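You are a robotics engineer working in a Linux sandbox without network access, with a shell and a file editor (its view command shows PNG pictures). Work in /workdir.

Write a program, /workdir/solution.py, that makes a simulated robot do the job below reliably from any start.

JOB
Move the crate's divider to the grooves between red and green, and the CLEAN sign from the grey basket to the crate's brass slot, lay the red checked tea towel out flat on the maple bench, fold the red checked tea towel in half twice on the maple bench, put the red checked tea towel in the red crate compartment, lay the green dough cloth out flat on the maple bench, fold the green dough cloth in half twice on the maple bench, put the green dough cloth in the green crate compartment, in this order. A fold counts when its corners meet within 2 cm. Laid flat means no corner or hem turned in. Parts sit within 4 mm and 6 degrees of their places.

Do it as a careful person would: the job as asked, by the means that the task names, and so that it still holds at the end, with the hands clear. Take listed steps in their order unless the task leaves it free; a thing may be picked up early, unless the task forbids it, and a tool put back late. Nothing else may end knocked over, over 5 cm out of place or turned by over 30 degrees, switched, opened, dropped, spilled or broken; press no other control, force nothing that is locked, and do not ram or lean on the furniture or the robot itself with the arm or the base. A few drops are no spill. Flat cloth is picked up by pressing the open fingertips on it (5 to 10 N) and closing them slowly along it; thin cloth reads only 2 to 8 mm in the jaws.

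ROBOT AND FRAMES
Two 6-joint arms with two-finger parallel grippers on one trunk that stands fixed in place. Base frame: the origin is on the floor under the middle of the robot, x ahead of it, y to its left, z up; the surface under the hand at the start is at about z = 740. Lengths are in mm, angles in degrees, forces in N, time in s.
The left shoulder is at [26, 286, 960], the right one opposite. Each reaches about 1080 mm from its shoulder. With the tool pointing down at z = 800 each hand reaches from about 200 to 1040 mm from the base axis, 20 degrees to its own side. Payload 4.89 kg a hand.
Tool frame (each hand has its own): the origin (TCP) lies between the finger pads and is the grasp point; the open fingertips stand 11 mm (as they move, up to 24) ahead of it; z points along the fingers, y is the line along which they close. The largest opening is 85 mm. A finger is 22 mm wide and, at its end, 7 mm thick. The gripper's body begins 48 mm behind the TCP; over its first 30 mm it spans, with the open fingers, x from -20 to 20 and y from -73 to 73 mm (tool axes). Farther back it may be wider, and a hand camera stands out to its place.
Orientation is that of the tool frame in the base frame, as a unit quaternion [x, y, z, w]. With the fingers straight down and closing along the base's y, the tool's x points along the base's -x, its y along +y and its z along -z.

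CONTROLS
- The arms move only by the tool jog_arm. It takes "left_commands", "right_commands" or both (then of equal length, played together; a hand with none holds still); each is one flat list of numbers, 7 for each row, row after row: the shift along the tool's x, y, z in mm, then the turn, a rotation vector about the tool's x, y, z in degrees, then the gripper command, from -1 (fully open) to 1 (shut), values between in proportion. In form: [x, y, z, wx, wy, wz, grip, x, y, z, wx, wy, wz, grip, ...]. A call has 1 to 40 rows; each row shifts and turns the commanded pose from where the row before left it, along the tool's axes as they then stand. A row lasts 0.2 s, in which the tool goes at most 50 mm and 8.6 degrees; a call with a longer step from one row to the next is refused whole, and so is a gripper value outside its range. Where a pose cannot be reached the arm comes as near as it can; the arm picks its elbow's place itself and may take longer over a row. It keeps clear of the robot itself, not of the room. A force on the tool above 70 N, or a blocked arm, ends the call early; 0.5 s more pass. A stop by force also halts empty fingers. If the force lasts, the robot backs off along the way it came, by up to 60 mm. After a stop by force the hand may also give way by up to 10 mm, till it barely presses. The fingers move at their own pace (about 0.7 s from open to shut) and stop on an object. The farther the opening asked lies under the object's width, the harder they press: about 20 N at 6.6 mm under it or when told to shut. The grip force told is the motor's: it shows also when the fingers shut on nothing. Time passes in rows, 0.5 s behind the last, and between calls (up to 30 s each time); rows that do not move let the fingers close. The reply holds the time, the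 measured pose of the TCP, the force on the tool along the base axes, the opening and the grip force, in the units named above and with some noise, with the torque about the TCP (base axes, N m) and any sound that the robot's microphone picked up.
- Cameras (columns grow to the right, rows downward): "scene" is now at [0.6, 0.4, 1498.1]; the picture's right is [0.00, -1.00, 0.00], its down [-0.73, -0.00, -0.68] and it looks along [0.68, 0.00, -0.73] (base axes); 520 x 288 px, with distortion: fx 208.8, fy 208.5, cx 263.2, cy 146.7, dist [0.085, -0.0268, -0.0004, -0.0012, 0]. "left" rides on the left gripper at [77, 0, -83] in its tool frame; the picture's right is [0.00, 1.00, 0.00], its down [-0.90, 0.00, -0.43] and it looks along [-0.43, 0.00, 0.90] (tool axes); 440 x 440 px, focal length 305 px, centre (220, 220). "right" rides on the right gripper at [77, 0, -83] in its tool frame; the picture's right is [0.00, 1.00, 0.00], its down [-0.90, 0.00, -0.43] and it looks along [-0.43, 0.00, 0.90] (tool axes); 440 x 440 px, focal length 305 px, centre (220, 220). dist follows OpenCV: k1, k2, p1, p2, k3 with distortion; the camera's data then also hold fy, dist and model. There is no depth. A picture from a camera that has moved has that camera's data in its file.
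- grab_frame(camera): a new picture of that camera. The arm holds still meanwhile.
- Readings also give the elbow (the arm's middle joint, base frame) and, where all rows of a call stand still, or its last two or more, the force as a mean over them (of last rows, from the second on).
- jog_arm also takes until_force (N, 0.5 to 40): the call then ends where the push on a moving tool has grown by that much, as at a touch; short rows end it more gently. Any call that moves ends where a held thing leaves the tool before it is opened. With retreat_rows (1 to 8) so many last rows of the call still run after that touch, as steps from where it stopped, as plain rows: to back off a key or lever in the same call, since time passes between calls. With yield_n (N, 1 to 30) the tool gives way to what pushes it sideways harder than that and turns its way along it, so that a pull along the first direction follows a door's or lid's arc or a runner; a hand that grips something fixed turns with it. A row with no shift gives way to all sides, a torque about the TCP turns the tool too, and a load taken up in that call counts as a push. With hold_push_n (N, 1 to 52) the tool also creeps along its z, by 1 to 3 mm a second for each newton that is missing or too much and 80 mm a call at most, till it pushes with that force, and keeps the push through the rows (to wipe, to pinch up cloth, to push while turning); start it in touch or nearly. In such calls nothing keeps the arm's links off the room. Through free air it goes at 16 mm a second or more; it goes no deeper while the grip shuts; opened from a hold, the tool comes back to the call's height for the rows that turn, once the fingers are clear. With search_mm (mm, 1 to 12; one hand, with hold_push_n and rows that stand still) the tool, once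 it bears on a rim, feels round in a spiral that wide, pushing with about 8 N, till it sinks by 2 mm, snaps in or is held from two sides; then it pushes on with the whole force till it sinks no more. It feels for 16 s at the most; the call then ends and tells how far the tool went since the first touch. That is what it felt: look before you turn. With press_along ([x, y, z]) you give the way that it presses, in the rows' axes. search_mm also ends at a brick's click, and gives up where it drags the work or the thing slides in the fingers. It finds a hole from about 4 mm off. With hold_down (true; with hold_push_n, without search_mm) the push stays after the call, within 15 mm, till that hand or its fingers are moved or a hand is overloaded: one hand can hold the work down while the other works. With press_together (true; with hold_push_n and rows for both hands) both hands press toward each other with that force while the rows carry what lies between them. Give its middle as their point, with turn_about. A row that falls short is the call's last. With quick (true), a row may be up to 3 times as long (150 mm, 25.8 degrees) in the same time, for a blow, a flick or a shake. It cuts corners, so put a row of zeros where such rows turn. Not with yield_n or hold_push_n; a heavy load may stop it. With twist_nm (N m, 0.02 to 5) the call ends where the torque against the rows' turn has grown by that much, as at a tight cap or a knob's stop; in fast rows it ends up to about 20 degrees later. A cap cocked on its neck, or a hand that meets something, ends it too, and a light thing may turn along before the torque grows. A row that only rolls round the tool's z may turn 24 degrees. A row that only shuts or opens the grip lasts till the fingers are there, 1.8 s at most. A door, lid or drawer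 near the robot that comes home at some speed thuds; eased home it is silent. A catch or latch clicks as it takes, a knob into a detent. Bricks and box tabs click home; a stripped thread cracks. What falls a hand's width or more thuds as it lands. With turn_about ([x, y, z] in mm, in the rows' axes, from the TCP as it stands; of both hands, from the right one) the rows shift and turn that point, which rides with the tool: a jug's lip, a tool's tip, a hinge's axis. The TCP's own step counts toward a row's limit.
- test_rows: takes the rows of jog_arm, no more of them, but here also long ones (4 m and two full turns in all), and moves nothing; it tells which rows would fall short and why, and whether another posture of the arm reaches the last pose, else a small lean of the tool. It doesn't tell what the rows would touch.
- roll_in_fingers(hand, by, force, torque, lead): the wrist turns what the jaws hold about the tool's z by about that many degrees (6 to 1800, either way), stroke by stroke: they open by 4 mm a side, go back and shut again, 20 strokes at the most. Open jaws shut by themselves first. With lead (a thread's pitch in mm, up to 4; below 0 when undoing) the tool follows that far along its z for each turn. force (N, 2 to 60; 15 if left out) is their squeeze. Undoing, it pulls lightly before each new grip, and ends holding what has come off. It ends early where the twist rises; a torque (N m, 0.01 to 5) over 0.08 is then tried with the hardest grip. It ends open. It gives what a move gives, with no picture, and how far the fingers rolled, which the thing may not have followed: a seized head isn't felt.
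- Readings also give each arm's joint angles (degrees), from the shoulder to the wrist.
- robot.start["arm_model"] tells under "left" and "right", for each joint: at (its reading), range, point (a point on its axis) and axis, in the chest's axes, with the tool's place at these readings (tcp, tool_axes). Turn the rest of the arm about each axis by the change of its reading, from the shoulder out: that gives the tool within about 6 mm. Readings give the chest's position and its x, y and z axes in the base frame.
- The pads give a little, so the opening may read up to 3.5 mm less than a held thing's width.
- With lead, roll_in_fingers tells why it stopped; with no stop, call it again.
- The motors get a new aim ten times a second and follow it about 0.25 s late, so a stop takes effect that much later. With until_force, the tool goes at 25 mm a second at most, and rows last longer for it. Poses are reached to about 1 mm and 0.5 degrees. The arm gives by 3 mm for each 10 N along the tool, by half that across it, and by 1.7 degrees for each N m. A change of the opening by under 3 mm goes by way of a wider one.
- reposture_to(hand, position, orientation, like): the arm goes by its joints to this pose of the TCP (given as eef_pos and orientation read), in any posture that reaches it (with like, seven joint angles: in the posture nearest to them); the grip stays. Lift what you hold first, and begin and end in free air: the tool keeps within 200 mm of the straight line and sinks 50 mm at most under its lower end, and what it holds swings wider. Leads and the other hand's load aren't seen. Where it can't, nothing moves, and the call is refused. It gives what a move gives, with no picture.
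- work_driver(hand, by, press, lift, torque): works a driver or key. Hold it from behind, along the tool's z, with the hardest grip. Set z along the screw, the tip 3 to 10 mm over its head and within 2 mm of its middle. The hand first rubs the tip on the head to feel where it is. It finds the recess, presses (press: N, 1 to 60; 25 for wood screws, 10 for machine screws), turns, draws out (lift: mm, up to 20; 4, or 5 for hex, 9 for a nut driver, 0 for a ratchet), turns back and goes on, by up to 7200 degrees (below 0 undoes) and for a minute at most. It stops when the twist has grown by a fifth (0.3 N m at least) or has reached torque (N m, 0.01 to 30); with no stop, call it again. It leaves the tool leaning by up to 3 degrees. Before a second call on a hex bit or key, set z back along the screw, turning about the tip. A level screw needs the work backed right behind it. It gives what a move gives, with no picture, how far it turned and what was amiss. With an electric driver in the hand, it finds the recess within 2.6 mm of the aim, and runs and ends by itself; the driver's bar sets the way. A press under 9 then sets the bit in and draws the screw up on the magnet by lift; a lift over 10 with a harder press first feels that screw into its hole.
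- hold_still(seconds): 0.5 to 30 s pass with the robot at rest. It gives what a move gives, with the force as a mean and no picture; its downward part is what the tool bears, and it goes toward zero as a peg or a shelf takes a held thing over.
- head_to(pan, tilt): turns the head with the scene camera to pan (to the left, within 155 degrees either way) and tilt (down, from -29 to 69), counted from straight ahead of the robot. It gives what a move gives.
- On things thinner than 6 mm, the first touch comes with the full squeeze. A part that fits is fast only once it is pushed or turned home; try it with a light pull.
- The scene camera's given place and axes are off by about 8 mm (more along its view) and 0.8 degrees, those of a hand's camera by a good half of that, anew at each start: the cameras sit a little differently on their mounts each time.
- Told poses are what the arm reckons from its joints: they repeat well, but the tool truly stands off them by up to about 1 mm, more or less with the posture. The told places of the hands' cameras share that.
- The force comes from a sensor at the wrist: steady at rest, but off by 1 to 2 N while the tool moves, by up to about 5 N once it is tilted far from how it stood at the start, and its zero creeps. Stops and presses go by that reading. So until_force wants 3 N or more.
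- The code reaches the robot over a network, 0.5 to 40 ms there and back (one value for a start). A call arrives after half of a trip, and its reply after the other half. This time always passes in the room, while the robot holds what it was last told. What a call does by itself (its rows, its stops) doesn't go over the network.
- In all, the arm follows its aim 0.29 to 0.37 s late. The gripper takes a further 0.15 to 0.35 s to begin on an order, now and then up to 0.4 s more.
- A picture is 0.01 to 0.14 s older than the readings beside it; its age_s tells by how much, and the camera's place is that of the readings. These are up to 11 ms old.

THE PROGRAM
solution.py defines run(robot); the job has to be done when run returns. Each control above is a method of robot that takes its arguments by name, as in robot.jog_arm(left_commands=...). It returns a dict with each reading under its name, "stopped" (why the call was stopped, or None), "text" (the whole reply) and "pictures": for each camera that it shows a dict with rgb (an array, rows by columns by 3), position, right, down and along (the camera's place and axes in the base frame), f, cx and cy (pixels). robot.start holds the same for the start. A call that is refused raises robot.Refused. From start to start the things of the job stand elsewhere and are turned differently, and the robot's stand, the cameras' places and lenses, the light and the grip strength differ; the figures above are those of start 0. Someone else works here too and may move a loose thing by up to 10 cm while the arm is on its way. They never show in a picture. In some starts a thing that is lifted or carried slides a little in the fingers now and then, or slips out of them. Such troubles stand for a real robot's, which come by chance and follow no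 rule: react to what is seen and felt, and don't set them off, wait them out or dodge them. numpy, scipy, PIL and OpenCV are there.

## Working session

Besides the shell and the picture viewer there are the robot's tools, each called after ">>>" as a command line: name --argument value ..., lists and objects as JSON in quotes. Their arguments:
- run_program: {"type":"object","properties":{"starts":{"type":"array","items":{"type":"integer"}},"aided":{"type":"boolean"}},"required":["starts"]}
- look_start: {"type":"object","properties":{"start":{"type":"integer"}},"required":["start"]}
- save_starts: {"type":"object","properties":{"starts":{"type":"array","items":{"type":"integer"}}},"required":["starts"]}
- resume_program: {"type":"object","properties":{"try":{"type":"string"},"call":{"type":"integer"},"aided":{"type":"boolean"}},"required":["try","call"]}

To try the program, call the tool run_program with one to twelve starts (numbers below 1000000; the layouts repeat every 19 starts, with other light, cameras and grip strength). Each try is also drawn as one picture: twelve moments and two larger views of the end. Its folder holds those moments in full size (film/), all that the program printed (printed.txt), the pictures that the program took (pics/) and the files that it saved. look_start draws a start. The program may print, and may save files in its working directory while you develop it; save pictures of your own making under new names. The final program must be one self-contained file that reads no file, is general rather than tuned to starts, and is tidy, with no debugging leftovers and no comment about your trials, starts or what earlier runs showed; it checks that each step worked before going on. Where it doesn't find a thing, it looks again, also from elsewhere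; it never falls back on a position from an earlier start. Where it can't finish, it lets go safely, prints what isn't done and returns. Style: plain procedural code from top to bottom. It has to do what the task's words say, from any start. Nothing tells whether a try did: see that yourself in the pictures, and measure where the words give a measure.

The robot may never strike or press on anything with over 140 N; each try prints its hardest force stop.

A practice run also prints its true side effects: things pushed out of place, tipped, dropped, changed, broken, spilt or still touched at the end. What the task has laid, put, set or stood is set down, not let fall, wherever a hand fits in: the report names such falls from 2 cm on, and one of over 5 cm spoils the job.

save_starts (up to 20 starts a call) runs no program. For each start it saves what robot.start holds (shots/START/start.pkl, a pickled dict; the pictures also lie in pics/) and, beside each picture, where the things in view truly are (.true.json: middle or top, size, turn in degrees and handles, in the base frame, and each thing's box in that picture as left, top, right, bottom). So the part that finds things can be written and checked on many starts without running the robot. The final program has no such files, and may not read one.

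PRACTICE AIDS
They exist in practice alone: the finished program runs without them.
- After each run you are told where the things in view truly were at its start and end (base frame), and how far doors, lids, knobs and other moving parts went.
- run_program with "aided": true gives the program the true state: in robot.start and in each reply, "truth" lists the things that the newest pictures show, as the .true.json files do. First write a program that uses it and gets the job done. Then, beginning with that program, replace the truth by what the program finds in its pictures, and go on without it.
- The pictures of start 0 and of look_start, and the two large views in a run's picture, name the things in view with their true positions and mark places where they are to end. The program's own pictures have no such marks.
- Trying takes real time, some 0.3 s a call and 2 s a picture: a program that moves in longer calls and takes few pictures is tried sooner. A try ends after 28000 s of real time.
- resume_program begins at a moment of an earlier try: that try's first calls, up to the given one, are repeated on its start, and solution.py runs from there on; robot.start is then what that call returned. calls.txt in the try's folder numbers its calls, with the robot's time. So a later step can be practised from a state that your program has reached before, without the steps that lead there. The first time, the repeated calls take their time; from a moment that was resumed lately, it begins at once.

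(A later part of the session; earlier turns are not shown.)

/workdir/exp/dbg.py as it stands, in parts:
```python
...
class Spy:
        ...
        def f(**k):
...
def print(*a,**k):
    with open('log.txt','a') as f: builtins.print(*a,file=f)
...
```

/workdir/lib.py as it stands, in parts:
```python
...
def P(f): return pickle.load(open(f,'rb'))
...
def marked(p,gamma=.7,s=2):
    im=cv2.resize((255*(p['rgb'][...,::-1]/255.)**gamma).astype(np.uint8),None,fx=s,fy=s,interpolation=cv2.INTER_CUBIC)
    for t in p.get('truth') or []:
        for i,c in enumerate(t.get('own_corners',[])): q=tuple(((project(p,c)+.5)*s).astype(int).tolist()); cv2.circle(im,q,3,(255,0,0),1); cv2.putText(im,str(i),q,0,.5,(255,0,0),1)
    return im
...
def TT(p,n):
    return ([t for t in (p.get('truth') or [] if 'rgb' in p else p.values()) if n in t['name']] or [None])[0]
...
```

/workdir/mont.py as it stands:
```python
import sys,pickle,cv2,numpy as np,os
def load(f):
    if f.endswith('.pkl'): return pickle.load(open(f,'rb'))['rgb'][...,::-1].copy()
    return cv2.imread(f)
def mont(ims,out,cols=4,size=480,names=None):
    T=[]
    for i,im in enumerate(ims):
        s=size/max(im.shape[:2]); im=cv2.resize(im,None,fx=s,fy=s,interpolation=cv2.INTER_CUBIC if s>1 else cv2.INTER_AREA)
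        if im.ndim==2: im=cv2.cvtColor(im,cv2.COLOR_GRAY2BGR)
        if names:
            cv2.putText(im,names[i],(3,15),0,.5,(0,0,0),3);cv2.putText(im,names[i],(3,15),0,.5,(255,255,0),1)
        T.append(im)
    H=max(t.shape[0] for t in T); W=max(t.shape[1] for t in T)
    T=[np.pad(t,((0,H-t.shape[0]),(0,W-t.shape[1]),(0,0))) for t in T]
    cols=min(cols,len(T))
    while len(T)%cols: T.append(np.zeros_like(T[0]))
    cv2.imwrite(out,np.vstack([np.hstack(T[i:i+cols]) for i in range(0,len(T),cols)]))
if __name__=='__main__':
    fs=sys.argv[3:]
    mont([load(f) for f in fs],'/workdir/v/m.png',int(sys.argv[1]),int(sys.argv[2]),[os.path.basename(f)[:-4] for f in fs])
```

```bash
cd /workdir; d=$(ls -d runs/035*); cut -c1-200 $d/log.txt; cat > pv.py <<'E'
# python3 pv.py GLOB cols size
exec(open('/workdir/lib.py').read())
fs=[f for g in sys.argv[3:] for f in sorted(glob.glob(g))]
mont([marked(P(f),.8) for f in fs],'/workdir/v/m.png',int(sys.argv[1]),int(sys.argv[2]),[f.split('start')[1][:-4] for f in fs])
E
python3 pv.py 5 340 "$d/p*.pkl"
```

```text
== fold1 #2 t=137 real=191 open 0.52 top 757.0 sides [298, 6, 287, 15] seen [302, 203, 300, 209] area 0.497 err [2, 0, 198, 202]
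  lag start [298, 6, 287, 15] [14. -5. -4.] [ 3.  5. -1.] [85.0, 85.0]
  lag O gathered [290, 5, 277, 16] [15. -3. -4.] [ 2.  4. -1.] [7.4, 85.0]
  lag O lifted [279, 5, 267, 16] [15. -1. -4.] [ 3.  4. -1.] [7.0, 85.0]
  lag M half [234, 5, 221, 16] [15. -4. -4.] [ 2.  5. -1.] [7.0, 38.6]
  lag M shut [220, 6, 197, 24] [24.  2. -4.] [ 1.  6. -1.] [7.0, 4.3]
  lag hang [37, 9, 32, 34] [  3.   2. -34.] [ 4.  8. -2.] [6.6, 3.9]
  lag laid [27, 10, 30, 5] [ 0.  5. -1.] [3. 9. 1.] [6.2, 3.9]
== fold2 #21 t=183 real=282 open 0.25 top 788.0 sides [28, 8, 32, 6] seen [151, 230, 142, 211] area 0.256 err [6, 114, 226, 202]
## F2 tea 3 [7.0, 4.3] SPREAD 33 [-28.   1.   1.] [-32.  -6.   0.] [ 0. -6.  1.]
```

View /workdir/v/m.png

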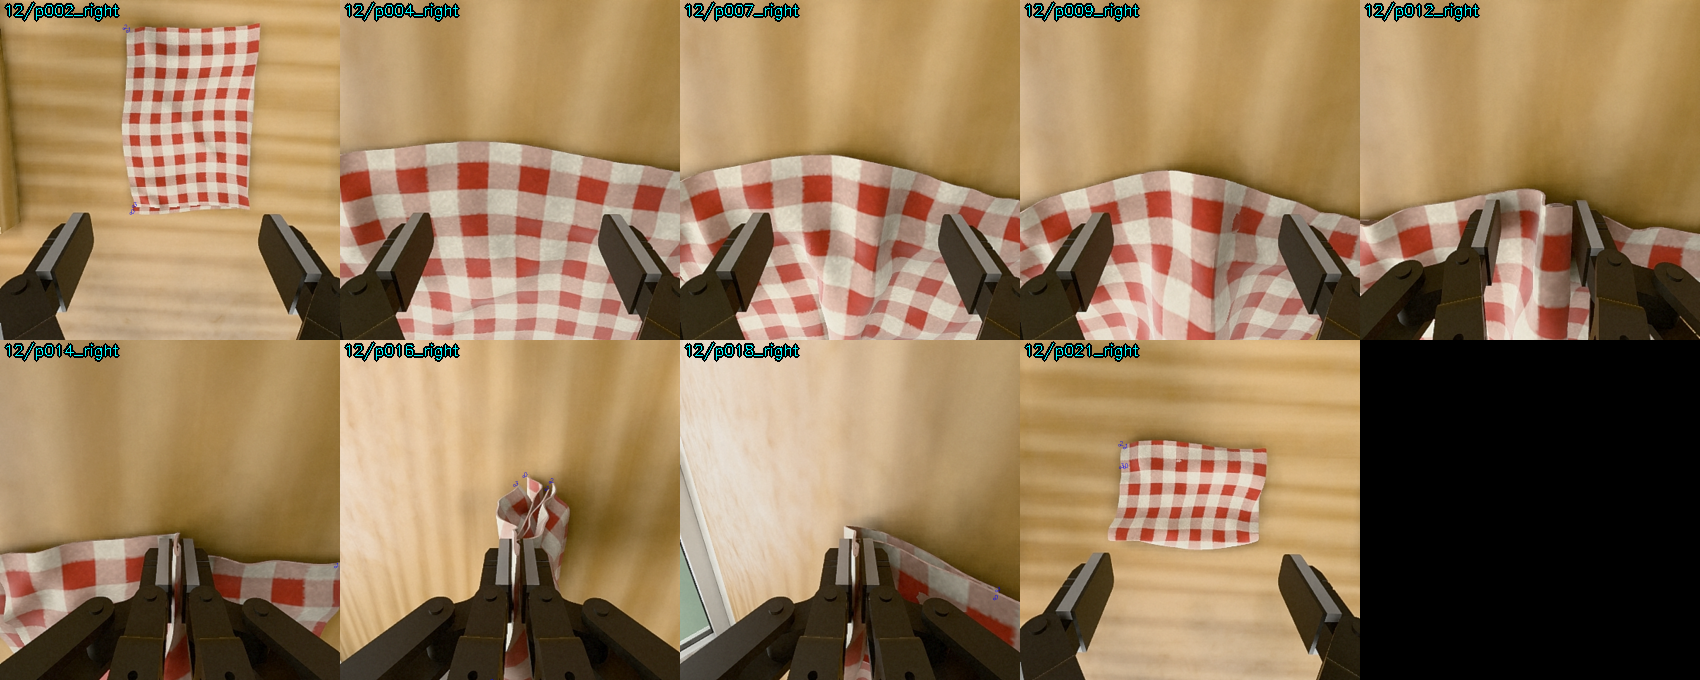

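```bash
cd /workdir && cat > t3.py <<'E'
exec(open('lib.py').read())
for f in sorted(glob.glob(sys.argv[1]+'/p*.pkl')):
    p=P(f); t=TT(p,sys.argv[2]) 
    if t: c=np.array(t['own_corners']); pos,R=p['poses']['right']; print(f[-14:-4],(pos+R[:,2]*24).round(),*(c-pos-R[:,2]*24).astype(int),(p['poses']['left'][0]-pos).round())
E
python3 t3.py runs/035_start12 towel; python3 pv.py 3 600 runs/035_start12/p002* runs/035_start12/p016* runs/035_start12/p021*
```

```text
p002_right [ 651.  -40. 1015.] [  94  -68 -273] [-203  -67 -273] [-206  -72 -272] [  80  -63 -269] [-98. 375. -17.]
p004_right [592. -91. 760.] [154 -18 -19] [-143  -17  -19] [-146  -22  -18] [140 -13 -15] [ -9. 169.  -1.]
p007_right [592. -91. 760.] [152   2 -18] [-137    6  -18] [-139    2  -17] [137   5 -14] [ -8. 169. -18.]
p009_right [592. -91. 760.] [149  23 -18] [-129   20  -18] [-132   16  -17] [134  24 -14] [ -9. 169.  29.]
p012_right [591. -89. 741.] [127   9   0] [-106   12    0] [-108    7    1] [112  13   4] [ -8. 168.  48.]
p014_right [591. -90. 743.] [125   9  -1] [-94   6  -1] [-95   0   0] [101   7   2] [ -8. 168.  46.]
p016_right [ 485. -109.  863.] [  35   -3 -122] [  6  -1 -99] [  2  -9 -97] [ 32  -5 -88] [ -0. 169.   1.]
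p018_right [ 650. -109.  758.] [-66  -3 -16] [-93  -1 -14] [-96 -10 -15] [-66  -8 -15] [  0. 167.   0.]
p021_right [636. -15. 965.] [ -51  -96 -224] [ -79  -95 -223] [ -83 -102 -224] [ -51 -102 -223] [-81. 351.  32.]
```

View /workdir/v/m.png

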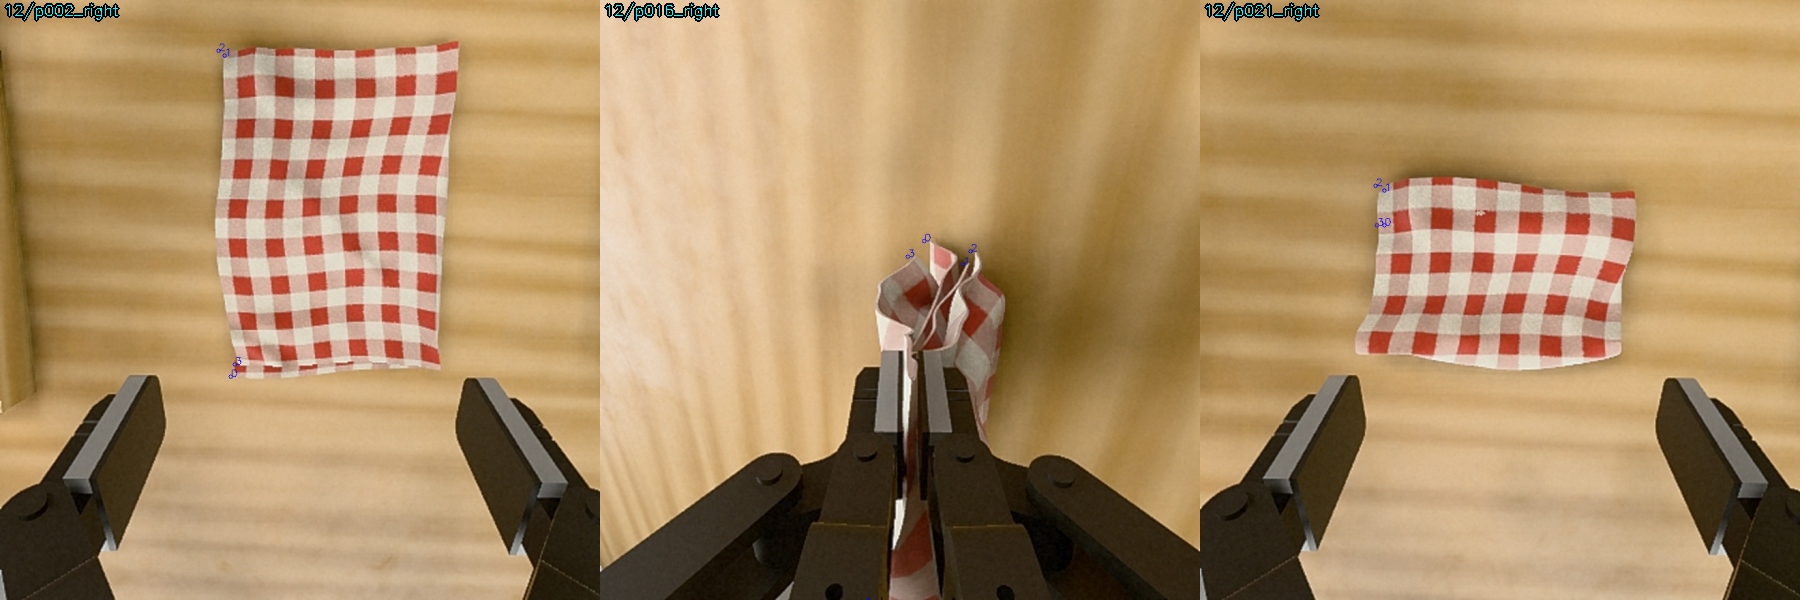

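```bash
cd /workdir && wc -l src/*.py exp/*.py && cat src/a_motion.py src/b_vision.py
```

```text
   236 src/a_motion.py
    76 src/b_vision.py
   230 src/c_find.py
   176 src/d_crate.py
    88 src/e_see.py
   161 src/f_cloth.py
     8 exp/an9.py
    65 exp/base0.py
    50 exp/c1.py
    42 exp/c2.py
   216 exp/c3.py
    65 exp/c4.py
    66 exp/dbg.py
    19 exp/e1.py
    37 exp/e10.py
    11 exp/e11.py
     5 exp/e12.py
    12 exp/e13.py
    14 exp/e14.py
    13 exp/e15.py
    20 exp/e16.py
    12 exp/e17.py
    15 exp/e18.py
    16 exp/e19.py
    21 exp/e2.py
    19 exp/e20.py
    12 exp/e21.py
    14 exp/e22.py
     9 exp/e23.py
    17 exp/e3.py
    14 exp/e4.py
    19 exp/e5.py
    28 exp/e6.py
    12 exp/e7.py
     7 exp/e8.py
    31 exp/e9.py
    10 exp/r.py
  1866 total
"""Refit the linen crate (divider, CLEAN sign), then lay out, fold and stow two cloths."""
import itertools

import cv2
import numpy as np
from scipy import ndimage, optimize
from scipy.spatial.transform import Rotation

HANDS = ("left", "right")
UP = np.array([0.0, 0.0, 1.0])
OPEN = 85.0
BENCH = 740.0
CLEAR = 880.0
TIPS = 24.0
CAMERA = np.array([77.0, 0.0, -83.0])
state = {}


# ---------------------------------------------------------------- geometry

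def unit(v):
    return np.asarray(v, float) / max(np.linalg.norm(v), 1e-9)


def way(angle):
    """Level unit vector for a heading in degrees."""
    return np.array([np.cos(np.radians(angle)), np.sin(np.radians(angle))])


def heading(v):
    return float(np.degrees(np.arctan2(v[1], v[0])))


def wrap(angle):
    return (angle + 180.0) % 360.0 - 180.0


def across(v):
    return np.array([-v[1], v[0]])


def at(xy, z):
    return np.array([xy[0], xy[1], z], float)


def gap(a, b):
    return float(np.linalg.norm(np.subtract(a, b)))


def world(place, points):
    """Base coordinates of level points given in the axes of a place (x, y, heading)."""
    return place[:2] + np.asarray(points, float) @ np.array([way(place[2]), way(place[2] + 90)])


def local(place, points):
    return (np.asarray(points, float) - place[:2]) @ np.array([way(place[2]), way(place[2] + 90)]).T


def turn(vector):
    """Rotation matrix of a rotation vector in degrees."""
    return cv2.Rodrigues(np.radians(np.asarray(vector, float)))[0]


def turn_between(first, second):
    """Rotation vector in degrees, in the axes of the first orientation, that leads to the second."""
    return Rotation.from_matrix(first.T @ second).as_rotvec(degrees=True)


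def leaning(lean, toward):
    """Rotation that leans downward fingers toward a heading."""
    return turn(at(way(toward - 90) * lean, 0))


def tool(yaw=0.0, lean=0.0):
    """Orientation of a hand whose camera faces a heading and whose fingers lean the same way."""
    return leaning(lean, yaw) @ turn(UP * yaw) @ np.diag([-1.0, 1.0, -1.0])


# ---------------------------------------------------------------- the arms' reach

def measure_arm(model, chest):
    """Link lengths of one arm, from the model that the robot tells."""
    point, axis, tcp = np.array(model["point"]), np.array(model["axis"]), np.array(model["tcp"])

    def link(a, b):
        return np.linalg.norm(np.cross(b - a, axis[1]))

    wrist = point[5] + axis[5] * ((tcp - point[5]) @ axis[5])
    return {"base": point[0] + chest, "upper": link(point[1], point[3]), "fore": link(point[3], point[4]),
            "aside": (wrist - point[0]) @ axis[1], "wrist": link(point[4], wrist), "hand": gap(wrist, tcp)}


def posture(hand, position, orientation):
    """The arm's joints in space for a pose, its wrist roll, and how many mm of reach it has to spare."""
    arm = state["arms"][hand]
    fingers = orientation[:, 2]
    wrist = position - arm["hand"] * fingers
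    out = wrist - arm["base"]
    radius = np.hypot(out[0], out[1])
    swing = heading(out) - np.degrees(np.arcsin(np.clip(arm["aside"] / radius, -1, 1)))
    ahead, side = at(way(swing), 0), at(way(swing + 90), 0)
    link = unit(ahead * -fingers[2] + UP * (fingers @ ahead))
    knuckle = wrist - arm["wrist"] * link - arm["aside"] * side
    span = knuckle - arm["base"]
    length = np.linalg.norm(span)
    rise = np.arctan2(span[2], span @ ahead) + np.arccos(
        np.clip((arm["upper"] ** 2 + length ** 2 - arm["fore"] ** 2) / (2 * arm["upper"] * length), -1, 1))
    elbow = arm["base"] + arm["upper"] * (np.cos(rise) * ahead + np.sin(rise) * UP)
    roll = np.degrees(np.arctan2(-orientation[:, 1] @ link, -orientation[:, 0] @ link))
    spare = min(arm["upper"] + arm["fore"] - 8 - length, length - 180, radius - abs(arm["aside"]) - 90,
                (168 - abs(roll)) * 5, (0.9 - abs(fingers @ side)) * 1000)
    return {"spare": spare, "roll": roll,
            "joints": [elbow, knuckle, wrist - arm["wrist"] * link, wrist, position - 70 * fingers]}


def spare(hand, position, orientation):
    return posture(hand, position, orientation)["spare"]


def bearing(hand, xy):
    """Heading from the arm's base to a place."""
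    return heading(np.asarray(xy)[:2] - state["arms"][hand]["base"][:2])


def sweep(hand, start, goal, count):
    """Poses from one pose to another, along which the wrist rolls the way that its range allows."""
    rolls = [posture(hand, *end)["roll"] for end in (start, goal)]
    poses = []
    for part in np.linspace(0, 1, count + 1)[1:]:
        position = start[0] + (goal[0] - start[0]) * part
        fingers = unit(start[1][:, 2] + (goal[1][:, 2] - start[1][:, 2]) * part)
        facing = leaning(np.degrees(np.arccos(min(-fingers[2], 1))), heading(fingers)) @ tool()
        excess = posture(hand, position, facing)["roll"] - (rolls[0] + (rolls[1] - rolls[0]) * part)
        poses.append((position, facing @ turn(UP * excess)))
    return poses


# ---------------------------------------------------------------- moving

def pose(hand):
    reply = state["reply"]
    return np.array(reply[hand + "_eef_pos"], float), Rotation.from_quat(reply[hand + "_orientation"]).as_matrix()


def opening(hand):
    return state["reply"][hand + "_opening"]


def force(hand):
    return np.array(state["reply"][hand + "_wrist_force"], float)


def moment(hand):
    """Torque about the wrist's sensor, where it reads steadier than about the TCP."""
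    return state["reply"][hand + "_moment"] + np.cross(0.13 * pose(hand)[1][:, 2], force(hand))


def grip_value(width):
    return float(np.clip(1 - 2 * width / OPEN, -1, 1))


def play(rows, **options):
    """Send rows for one or both hands, in as many calls as they need. Tells why it stopped, or None."""
    for first in range(0, max(map(len, rows.values())), 40):
        commands = {hand + "_commands": [float(x) for row in some[first:first + 40] for x in row]
                    for hand, some in rows.items()}
        state["reply"] = state["robot"].jog_arm(**commands, **options)
        if state["reply"]["stopped"]:
            return state["reply"]["stopped"]
    return None


def move(paths, speed=240.0, rest=0, **options):
    """Lead hands together through waypoints (position, orientation, opening); None keeps a value."""
    now = {hand: pose(hand) for hand in paths}
    rows = {hand: [] for hand in paths}
    for index in range(max(map(len, paths.values()))):
        legs, count = {}, 0
        for hand, path in paths.items():
            position, orientation, width = path[index] if index < len(path) else (None, None, None)
            here, facing = now[hand]
            position = here if position is None else position
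            orientation = facing if orientation is None else orientation
            spin = turn_between(facing, orientation)
            legs[hand] = (position - here, facing, spin)
            now[hand] = (position, orientation)
            if width is not None and width != state["width"][hand]:
                state["width"][hand], count = width, max(count, 1)
            need = max(gap(position, here) / (0.2 * speed), np.linalg.norm(spin) / 8.4)
            count = max(count, int(np.ceil(need - 1e-3)))
        for hand, (shift, facing, spin) in legs.items():
            for step in range(count):
                axes = facing @ turn(spin * step / count)
                rows[hand].append([*(axes.T @ shift / count), *(spin / count), grip_value(state["width"][hand])])
    for hand in paths:
        rows[hand] += [[0.0] * 6 + [grip_value(state["width"][hand])]] * rest
    return play(rows, **options)


def set_jaws(widths, steps=1, rest=2, **options):
    """Bring the fingers of hands that stand still to new openings, over a number of rows."""
    rows = {}
    for hand, width in widths.items():
        ramp = list(np.linspace(state["width"][hand], width, steps + 1)[1:]) + [width] * rest
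        rows[hand] = [[0.0] * 6 + [grip_value(w)] for w in ramp]
        state["width"][hand] = width
    return play(rows, **options)


def travel(goals, width=None, then=None, height=CLEAR, rest=0):
    """Take hands through free air to poses (position, orientation), and on through further waypoints."""
    ends, count = {}, 1
    for hand, (position, orientation) in goals.items():
        here, facing = pose(hand)
        ends[hand] = (at(here, max(here[2], height)), facing), (at(position, max(position[2], height)), orientation)
        turns = [facing] + [facing for _, facing in sweep(hand, *ends[hand], 6)]
        spin = 6 * max(np.linalg.norm(turn_between(a, b)) for a, b in zip(turns, turns[1:]))
        count = max(count, int(np.ceil(max(spin / 8.1, gap(ends[hand][0][0], ends[hand][1][0]) / 47))))
    paths = {hand: [(*ends[hand][0], None)] + [(*step, width) for step in sweep(hand, *ends[hand], count) + [goal]]
             + (then[hand] if then else []) for hand, goal in goals.items()}
    return move(paths, rest=rest)


def parked(hand):
    return at((430, 400 if hand == "left" else -400), 1130), tool()


def wake(robot):
    """Note what the robot tells of itself at the start."""
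    start = robot.start
    state.clear()
    state.update(robot=robot, reply=start, width={hand: OPEN for hand in HANDS},
                 mounts={camera: np.zeros(6) for camera in (*HANDS, "scene")})
    state["arms"] = {hand: measure_arm(start["arm_model"][hand], np.array(start["chest position"]))
                     for hand in HANDS}



# ---------------------------------------------------------------- cameras

def lens(picture):
    matrix = np.array([[picture["f"], 0, picture["cx"]], [0, picture.get("fy", picture["f"]), picture["cy"]], [0, 0, 1]])
    return matrix, np.array(picture.get("dist", np.zeros(5)), float)


def axes_of(picture):
    return np.array([picture["right"], picture["down"], picture["along"]], float).T


def project(picture, points):
    """Pixels at which points of the base frame show; far outside the picture for those behind it."""
    seen = (np.asarray(points, float) - picture["position"]) @ axes_of(picture)
    matrix, (k1, k2, p1, p2, k3) = lens(picture)
    depth = np.maximum(seen[..., 2], 1e-3)
    x, y = seen[..., 0] / depth, seen[..., 1] / depth
    r = np.minimum(x * x + y * y, 2.6)
    swell = 1 + r * (k1 + r * (k2 + r * k3))
    x, y = x * swell + 2 * p1 * x * y + p2 * (r + 2 * x * x), y * swell + p1 * (r + 2 * y * y) + 2 * p2 * x * y
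    pixels = np.stack([x * matrix[0, 0] + matrix[0, 2], y * matrix[1, 1] + matrix[1, 2]], axis=-1) - 0.5
    return np.where(seen[..., 2:] > 1, np.clip(pixels, -1e4, 1e4), -1e4)


def rays(picture, pixels):
    flat = cv2.undistortPoints(np.reshape(np.asarray(pixels, float) + 0.5, (-1, 1, 2)), *lens(picture))[:, 0]
    return np.column_stack([flat, np.ones(len(flat))]) @ axes_of(picture).T


def on_level(picture, pixels, z):
    """Places (x, y) at height z that show at these pixels."""
    out = rays(picture, pixels)
    return np.array(picture["position"][:2]) + out[:, :2] * (z - picture["position"][2]) / np.minimum(out[:, 2:], -1e-3)


def sample(picture, points, image=None):
    """Values of the picture, or of an image made from it, at a table of points; zero outside."""
    pixels = project(picture, points).astype(np.float32)
    return cv2.remap(picture["rgb"] if image is None else image, pixels[..., 0], pixels[..., 1], cv2.INTER_LINEAR)


def grid(middle, reach, z, step):
    """Square table of level points; its rows run along x and its columns along y."""
    offsets = np.arange(-reach, reach + step / 2, step)
    x, y = np.meshgrid(middle[0] + offsets, middle[1] + offsets, indexing="ij")
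    return np.stack([x, y, np.full_like(x, z)], axis=-1)


def remounted(picture, error):
    """The picture with its camera shifted and turned in its own axes."""
    axes = axes_of(picture)
    right, down, along = (axes @ turn(error[3:])).T
    return {**picture, "position": picture["position"] + axes @ error[:3], "right": right, "down": down, "along": along}


def photo(camera):
    return remounted(state["robot"].grab_frame(camera=camera)["pictures"][camera], state["mounts"][camera])


def viewpoint(hand, target, distance, swing=0.0):
    """Pose from which a hand's camera sees a point clear of the fingers, as steeply as the arm allows."""
    outward = bearing(hand, target)
    yaw = outward + swing
    for tilt in range(0, 61, 5):
        orientation = leaning(tilt, outward) @ tool(yaw, -17)
        position = target - orientation @ (CAMERA + distance * unit([-0.29, 0, 0.96]))
        if spare(hand, position, orientation) > 12:
            break
    return position, orientation


def look(hand, target, distance, swing=0.0):
    travel({hand: viewpoint(hand, target, distance, swing)}, OPEN, rest=2)
    return photo(hand)
```

```bash
cd /workdir && cat src/e_see.py src/f_cloth.py
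```

```text
# ---------------------------------------------------------------- seeing the cloths

TOWEL = {"name": "tea towel", "size": (420.0, 298.0), "side": RED,
         "dye": REDNESS, "depth": 0.16, "border": 14, "unlike_wood": np.array([0.2, -1.2, 1])}
DOUGH_CLOTH = {"name": "dough cloth", "size": (280.0, 280.0), "side": GREEN,
               "dye": np.array([-1.5, 2, -0.5]), "depth": 0.07, "border": 0, "unlike_wood": np.array([-1, 0.4, 0.6])}
CELL = 1.5


def grown(mask, mm):
    return ndimage.distance_transform_edt(~mask) * CELL <= mm


def shrunk(mask, mm):
    return ndimage.distance_transform_edt(mask) * CELL > mm


def largest(mask):
    labels, count = ndimage.label(mask)
    return labels == 1 + np.bincount(labels.ravel())[1:].argmax() if count else mask


def dyed_like(rgb, cloth):
    return ndimage.binary_opening(hue(rgb, cloth["dye"]) > cloth["depth"], iterations=2)


def behind(picture, table, name):
    """Which points of a table the crate or the basket hides from the camera."""
    half = {"crate": (212, CRATE_SIDE + 12), "basket": BASKET_HALF + (12, 5)}[name]
    eye = picture["position"]
    parts = np.linspace(0, (BASKET_RIM - BENCH) / (eye[2] - BENCH), 3)
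    return np.any([within(local(state[name], (table + (eye - table) * part)[..., :2]), half) for part in parts], axis=0)


def outline_in(picture, cloth, middle, z=BENCH + 4):
    """Outline of a cloth that lies on the bench, counterclockwise, or None."""
    table = grid(middle, 420, z, CELL)
    rgb = cv2.GaussianBlur(sample(picture, table), (0, 0), 0.8)
    free = ~behind(picture, table, "crate") & ~behind(picture, table, "basket")
    free &= (rgb.max(axis=-1) > 30) & (table[..., 0] > state["bench"][0] - 5)
    dyed = dyed_like(rgb, cloth) & free
    if dyed.sum() * CELL ** 2 < 1500:
        return None
    core = largest(shrunk(grown(dyed, 24), 24))
    near = grown(core, 28)
    ring = grown(core, 55) & ~near & free
    value = hue(rgb, cloth["unlike_wood"])
    ring &= value < np.percentile(value[ring], 92)
    wood = cv2.GaussianBlur(value * ring, (0, 0), 25) / (cv2.GaussianBlur(ring.astype(np.float32), (0, 0), 25) + 1e-6)
    mask = (value > (wood + np.percentile(value[core], 30)) / 2) & near & free | dyed
    mask = largest(ndimage.binary_opening(ndimage.binary_fill_holes(mask), iterations=2))
    cells = cv2.findContours(mask.astype(np.uint8), cv2.RETR_EXTERNAL, cv2.CHAIN_APPROX_NONE)[0][0][:, 0]
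    return table[cells[:, 1], cells[:, 0], :2]


def see(cloth, distance):
    """Outline of a cloth on the bench, from a view that shows all of it; None if it is not there."""
    middle = state["cloth"]
    for swing in (0, 0, 25, -25):
        travel({"left": (at((560, state["work"][1] + 360), 1020), tool(-45)),
                "right": viewpoint("right", at(middle, BENCH), distance, swing - bearing("right", middle))}, OPEN, rest=2)
        picture = photo("right")
        outline = outline_in(picture, cloth, middle)
        middle = state["work"] if outline is None else (outline.min(axis=0) + outline.max(axis=0)) / 2
        if outline is not None:
            pixels = project(picture, np.column_stack([outline, np.full(len(outline), BENCH)]))
            if (within(pixels - (220, 140), (214, 135)) | within(pixels - (220, 300), (110, 100))).all():
                break
        distance = min(distance + 90, 600)
    state["cloth"] = middle
    return outline


def area(outline):
    return cv2.contourArea(outline.astype(np.float32))


def corners_of(outline):
    """The outline's four outermost corners: near right, far right, far left, near left."""
    angle = (cv2.minAreaRect(outline.astype(np.float32))[2] + 45) % 90 - 45
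    corners = []
    for diagonal in angle + np.array([-135, -45, 45, 135]):
        tip = outline[(outline @ way(diagonal)).argmax()]
        around = outline[np.linalg.norm(outline - tip, axis=1) < 14]
        corners.append(sum(side * (around @ side).max() for side in (way(diagonal - 45), way(diagonal + 45))))
    return np.array(corners)


# ---------------------------------------------------------------- handling the cloths
# Grips are {hand: (place of the fingertips, orientation)}.

def tips_ahead(width):
    return np.interp(width, [0, 30, 50, 70, 85], [TIPS, 23.7, 21, 16.3, 10.7])


def reaching(hand, tips, orientation, toward):
    """The orientation, leant toward a heading as far as the arm needs to bring its fingertips to a point."""
    for lean in range(0, 46, 3):
        facing = leaning(lean, toward) @ orientation
        if spare(hand, tips - facing[:, 2] * TIPS, facing) > 0:
            return facing
    return orientation


def pair(first, second):
    """Grips of both hands on two points, with the jaws closing across the line between them."""
    splay = np.clip((170 - gap(first, second)) / 5.5, 0, 15)
    flips = [(0, 0), (0, 180), (180, 0)] if gap(first, second) > 235 else [(0, 0)]
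    options = []
    for points, flip in itertools.product(((first, second), (second, first)), flips):
        yaws = wrap(heading(points[1] - points[0]) + np.array([0, 180]) + flip)
        grips = {hand: (point, tool(yaw, splay)) for hand, point, yaw in zip(HANDS, points, yaws)}
        ease = min(spare(hand, at(point, 800), facing) for hand, (point, facing) in grips.items())
        options.append((min(ease, 0) * 10 + (points[0] - points[1]) @ (-0.3, 1) - np.abs(yaws).sum() / 10 - any(flip), grips))
    return max(options, key=lambda option: option[0])[1]


def middle_of(grips):
    return np.mean([point for point, _ in grips.values()], axis=0)


def moved(grips, middle, spin=0.0, widen=0.0):
    """The grips about another middle, turned and drawn apart."""
    twist, old = turn(UP * spin), middle_of(grips)
    return {hand: (middle + twist[:2, :2] @ (point - old + unit(point - old) * widen / 2), twist @ facing)
            for hand, (point, facing) in grips.items()}


def over(grips, lay, ahead, height, lean=0.0, width=None):
    """Waypoint with the fingertips some way ahead of the grips along a heading, at a height over the bench."""
    step = {}
    for hand, (point, facing) in grips.items():
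        tips = at(point + way(lay) * ahead, BENCH + height)
        facing = reaching(hand, tips, leaning(lean, lay) @ facing, bearing(hand, tips))
        step[hand] = (tips - facing[:, 2] * TIPS, facing, width)
    return step


def follow(steps, speed, **options):
    """Lead hands through waypoints, and on to the last of them if cloth slips from a hand on the way."""
    for _ in range(3):
        if not move({hand: [step[hand] for step in steps] for hand in steps[0]}, speed, **options):
            break
        steps = steps[-1:]


def holds(grips):
    return all(opening(hand) > 0.8 for hand in grips)


def settle_on(grips, width, surface=BENCH):
    """Bring open fingertips down to just over a cloth."""
    travel({hand: (at(point, surface + 8) - facing[:, 2] * tips_ahead(width), facing)
            for hand, (point, facing) in grips.items()}, width)


def gather(hands, width, push, pace):
    """Press the fingertips on a cloth and close them along it to an opening, by `pace` mm a row."""
    starts, wait = {hand: state["width"][hand] for hand in hands}, 6
    for _ in range(5):
        count = max(1, round((max(starts.values()) - width) / pace))
        rows = {hand: [[0.15 * (-1) ** index, 0, 0, 0, 0, 0, grip_value(w)] for index, w in
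                       enumerate([start] * wait + [*np.linspace(start, width, count + 1)[1:]] + [width] * 3)]
                for hand, start in starts.items()}
        if not play(rows, hold_push_n=push):
            break
        starts, wait = {hand: max(opening(hand), width) for hand in hands}, 0
    state["width"].update({hand: width for hand in hands})


def pinch(grips, width=38, surface=BENCH):
    """Pinch up a ridge of one layer with each hand. Tells whether all of them hold cloth."""
    settle_on(grips, width, surface)
    gather(grips, 0, 7, 6)
    if not holds(grips):
        set_jaws({hand: width for hand in grips}, rest=0)
        return False
    return True


def pinch_through(grips):
    """Ruck up both layers of a folded cloth, then take the ruck at its foot."""
    settle_on(grips, OPEN, BENCH + 5)
    gather(grips, 22, 4.2, 4.5)
    follow([over(grips, 0, 0, 14), *(over(grips, 0, 0, z, 0, 62) for z in (15, 14, 15, 3))], 100)
    gather(grips, 0, 4.2, 4.5)


def basket_grips(picture, cloth):
    """Grips on the two corners of a cloth that lie toward the basket's middle, or None."""
    basket = state["basket"]
    spots = grid((0, 0), 200, 0, CELL)[..., :2]
    rgb = sample(picture, np.dstack([world(basket, spots), np.full(spots.shape[:2], FLOOR + 12)]))
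    own, other = (dyed_like(rgb, each) & within(spots, BASKET_HALF - 8)
                  for each in (cloth, TOWEL if cloth is DOUGH_CLOTH else DOUGH_CLOTH))
    if own.sum() * CELL ** 2 < 1500:
        return None
    body = shrunk(grown(own, 30), 30 - cloth["border"])
    fit_for = (cv2.blur(body.astype(np.float32), (13, 33)) > 0.85) & within(spots, BASKET_HALF - (57, 27))
    if other.sum() * CELL ** 2 > 1500:
        fit_for &= ~grown(other, 45)
    if not fit_for.any():
        return None
    inward = -np.sign(spots[own][:, 0].mean())
    points = [world(basket, spots[fit_for][(spots[fit_for] @ (0.5 * inward, side)).argmax()]) for side in (-1, 1)]
    grips = {hand: (point, reaching(hand, at(point, BASKET_RIM), tool(yaw), yaw))
             for hand, point, yaw in zip(HANDS, points, (basket[2] + 90, basket[2] - 90))}
    return grips if points[0][1] - points[1][1] > 140 else {"left": grips["left"]}


def lay_out(grips, cloth, lay):
    """Lift a cloth by an edge, draw the edge taut and drag the cloth down on the bench along a heading."""
    length, drop = cloth["size"][0] - 28, cloth["size"][1] - 28
    line = grips["left"][0] - grips["right"][0] if len(grips) == 2 else np.array([0, length])
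    spin, end = wrap(90 - heading(line)), state["work"] + way(lay) * (drop / 2 - 14)
    start, goal = end - way(lay) * (drop + 10), moved(grips, end, spin)
    follow([over(grips, lay, 0, 0.45 * drop + 50),
            over(moved(grips, 0.6 * middle_of(grips) + 0.4 * start, spin / 2), lay, 0, drop + 60),
            over(goal, lay, -drop - 10, drop + 40)], 180, rest=3)
    slack = length - np.linalg.norm(line)
    if slack > 20 and holds(grips):
        step = over(moved(goal, end, 0, slack), lay, -drop - 10, drop + 40)
        move({hand: [step[hand]] for hand in grips}, speed=15, until_force=3.5)
        tips = [pose(hand)[0] + pose(hand)[1][:, 2] * TIPS for hand in HANDS]
        goal = moved(goal, end, 0, gap(*tips) - np.linalg.norm(line) - 10)
    follow([over(goal, lay, *step) for step in ((-drop - 10, drop + 30), (-drop, drop - 14), (-30, 46), (5, 31), (0, 8))], 150)
    set_jaws({hand: 60 for hand in grips}, rest=0)
    state["cloth"] = state["work"]


def make_room():
    """Slide the crate to the right and the basket to the left, so that a cloth can be spread between them."""
    near, right = state["bench"]
    x, y = max(near + 230, 560), 380.0
    while spare("right", at((x + 45, y - 90), BASKET_RIM + TIPS), tool(90)) < 5:
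        y -= 10
    aside = max(right + 135, min(-440, y - 750))
    slide("crate", np.array([max(near + 255, 580), aside, 180 * round(state["crate"][2] / 180)]))
    slide("basket", np.array([x, max(y, aside + 735), 180]))
    state["work"] = state["cloth"] = np.array([max(near + 200, 590), (state["crate"][1] + state["basket"][1]) / 2 + 6])


def edge_grips(first, second, inside):
    """Grips just inside two corners of a cloth."""
    along = unit(second - first)
    inward = across(along) * np.sign(across(along) @ (inside - first))
    return pair(first + 14 * along + 28 * inward, second - 14 * along + 28 * inward)
```

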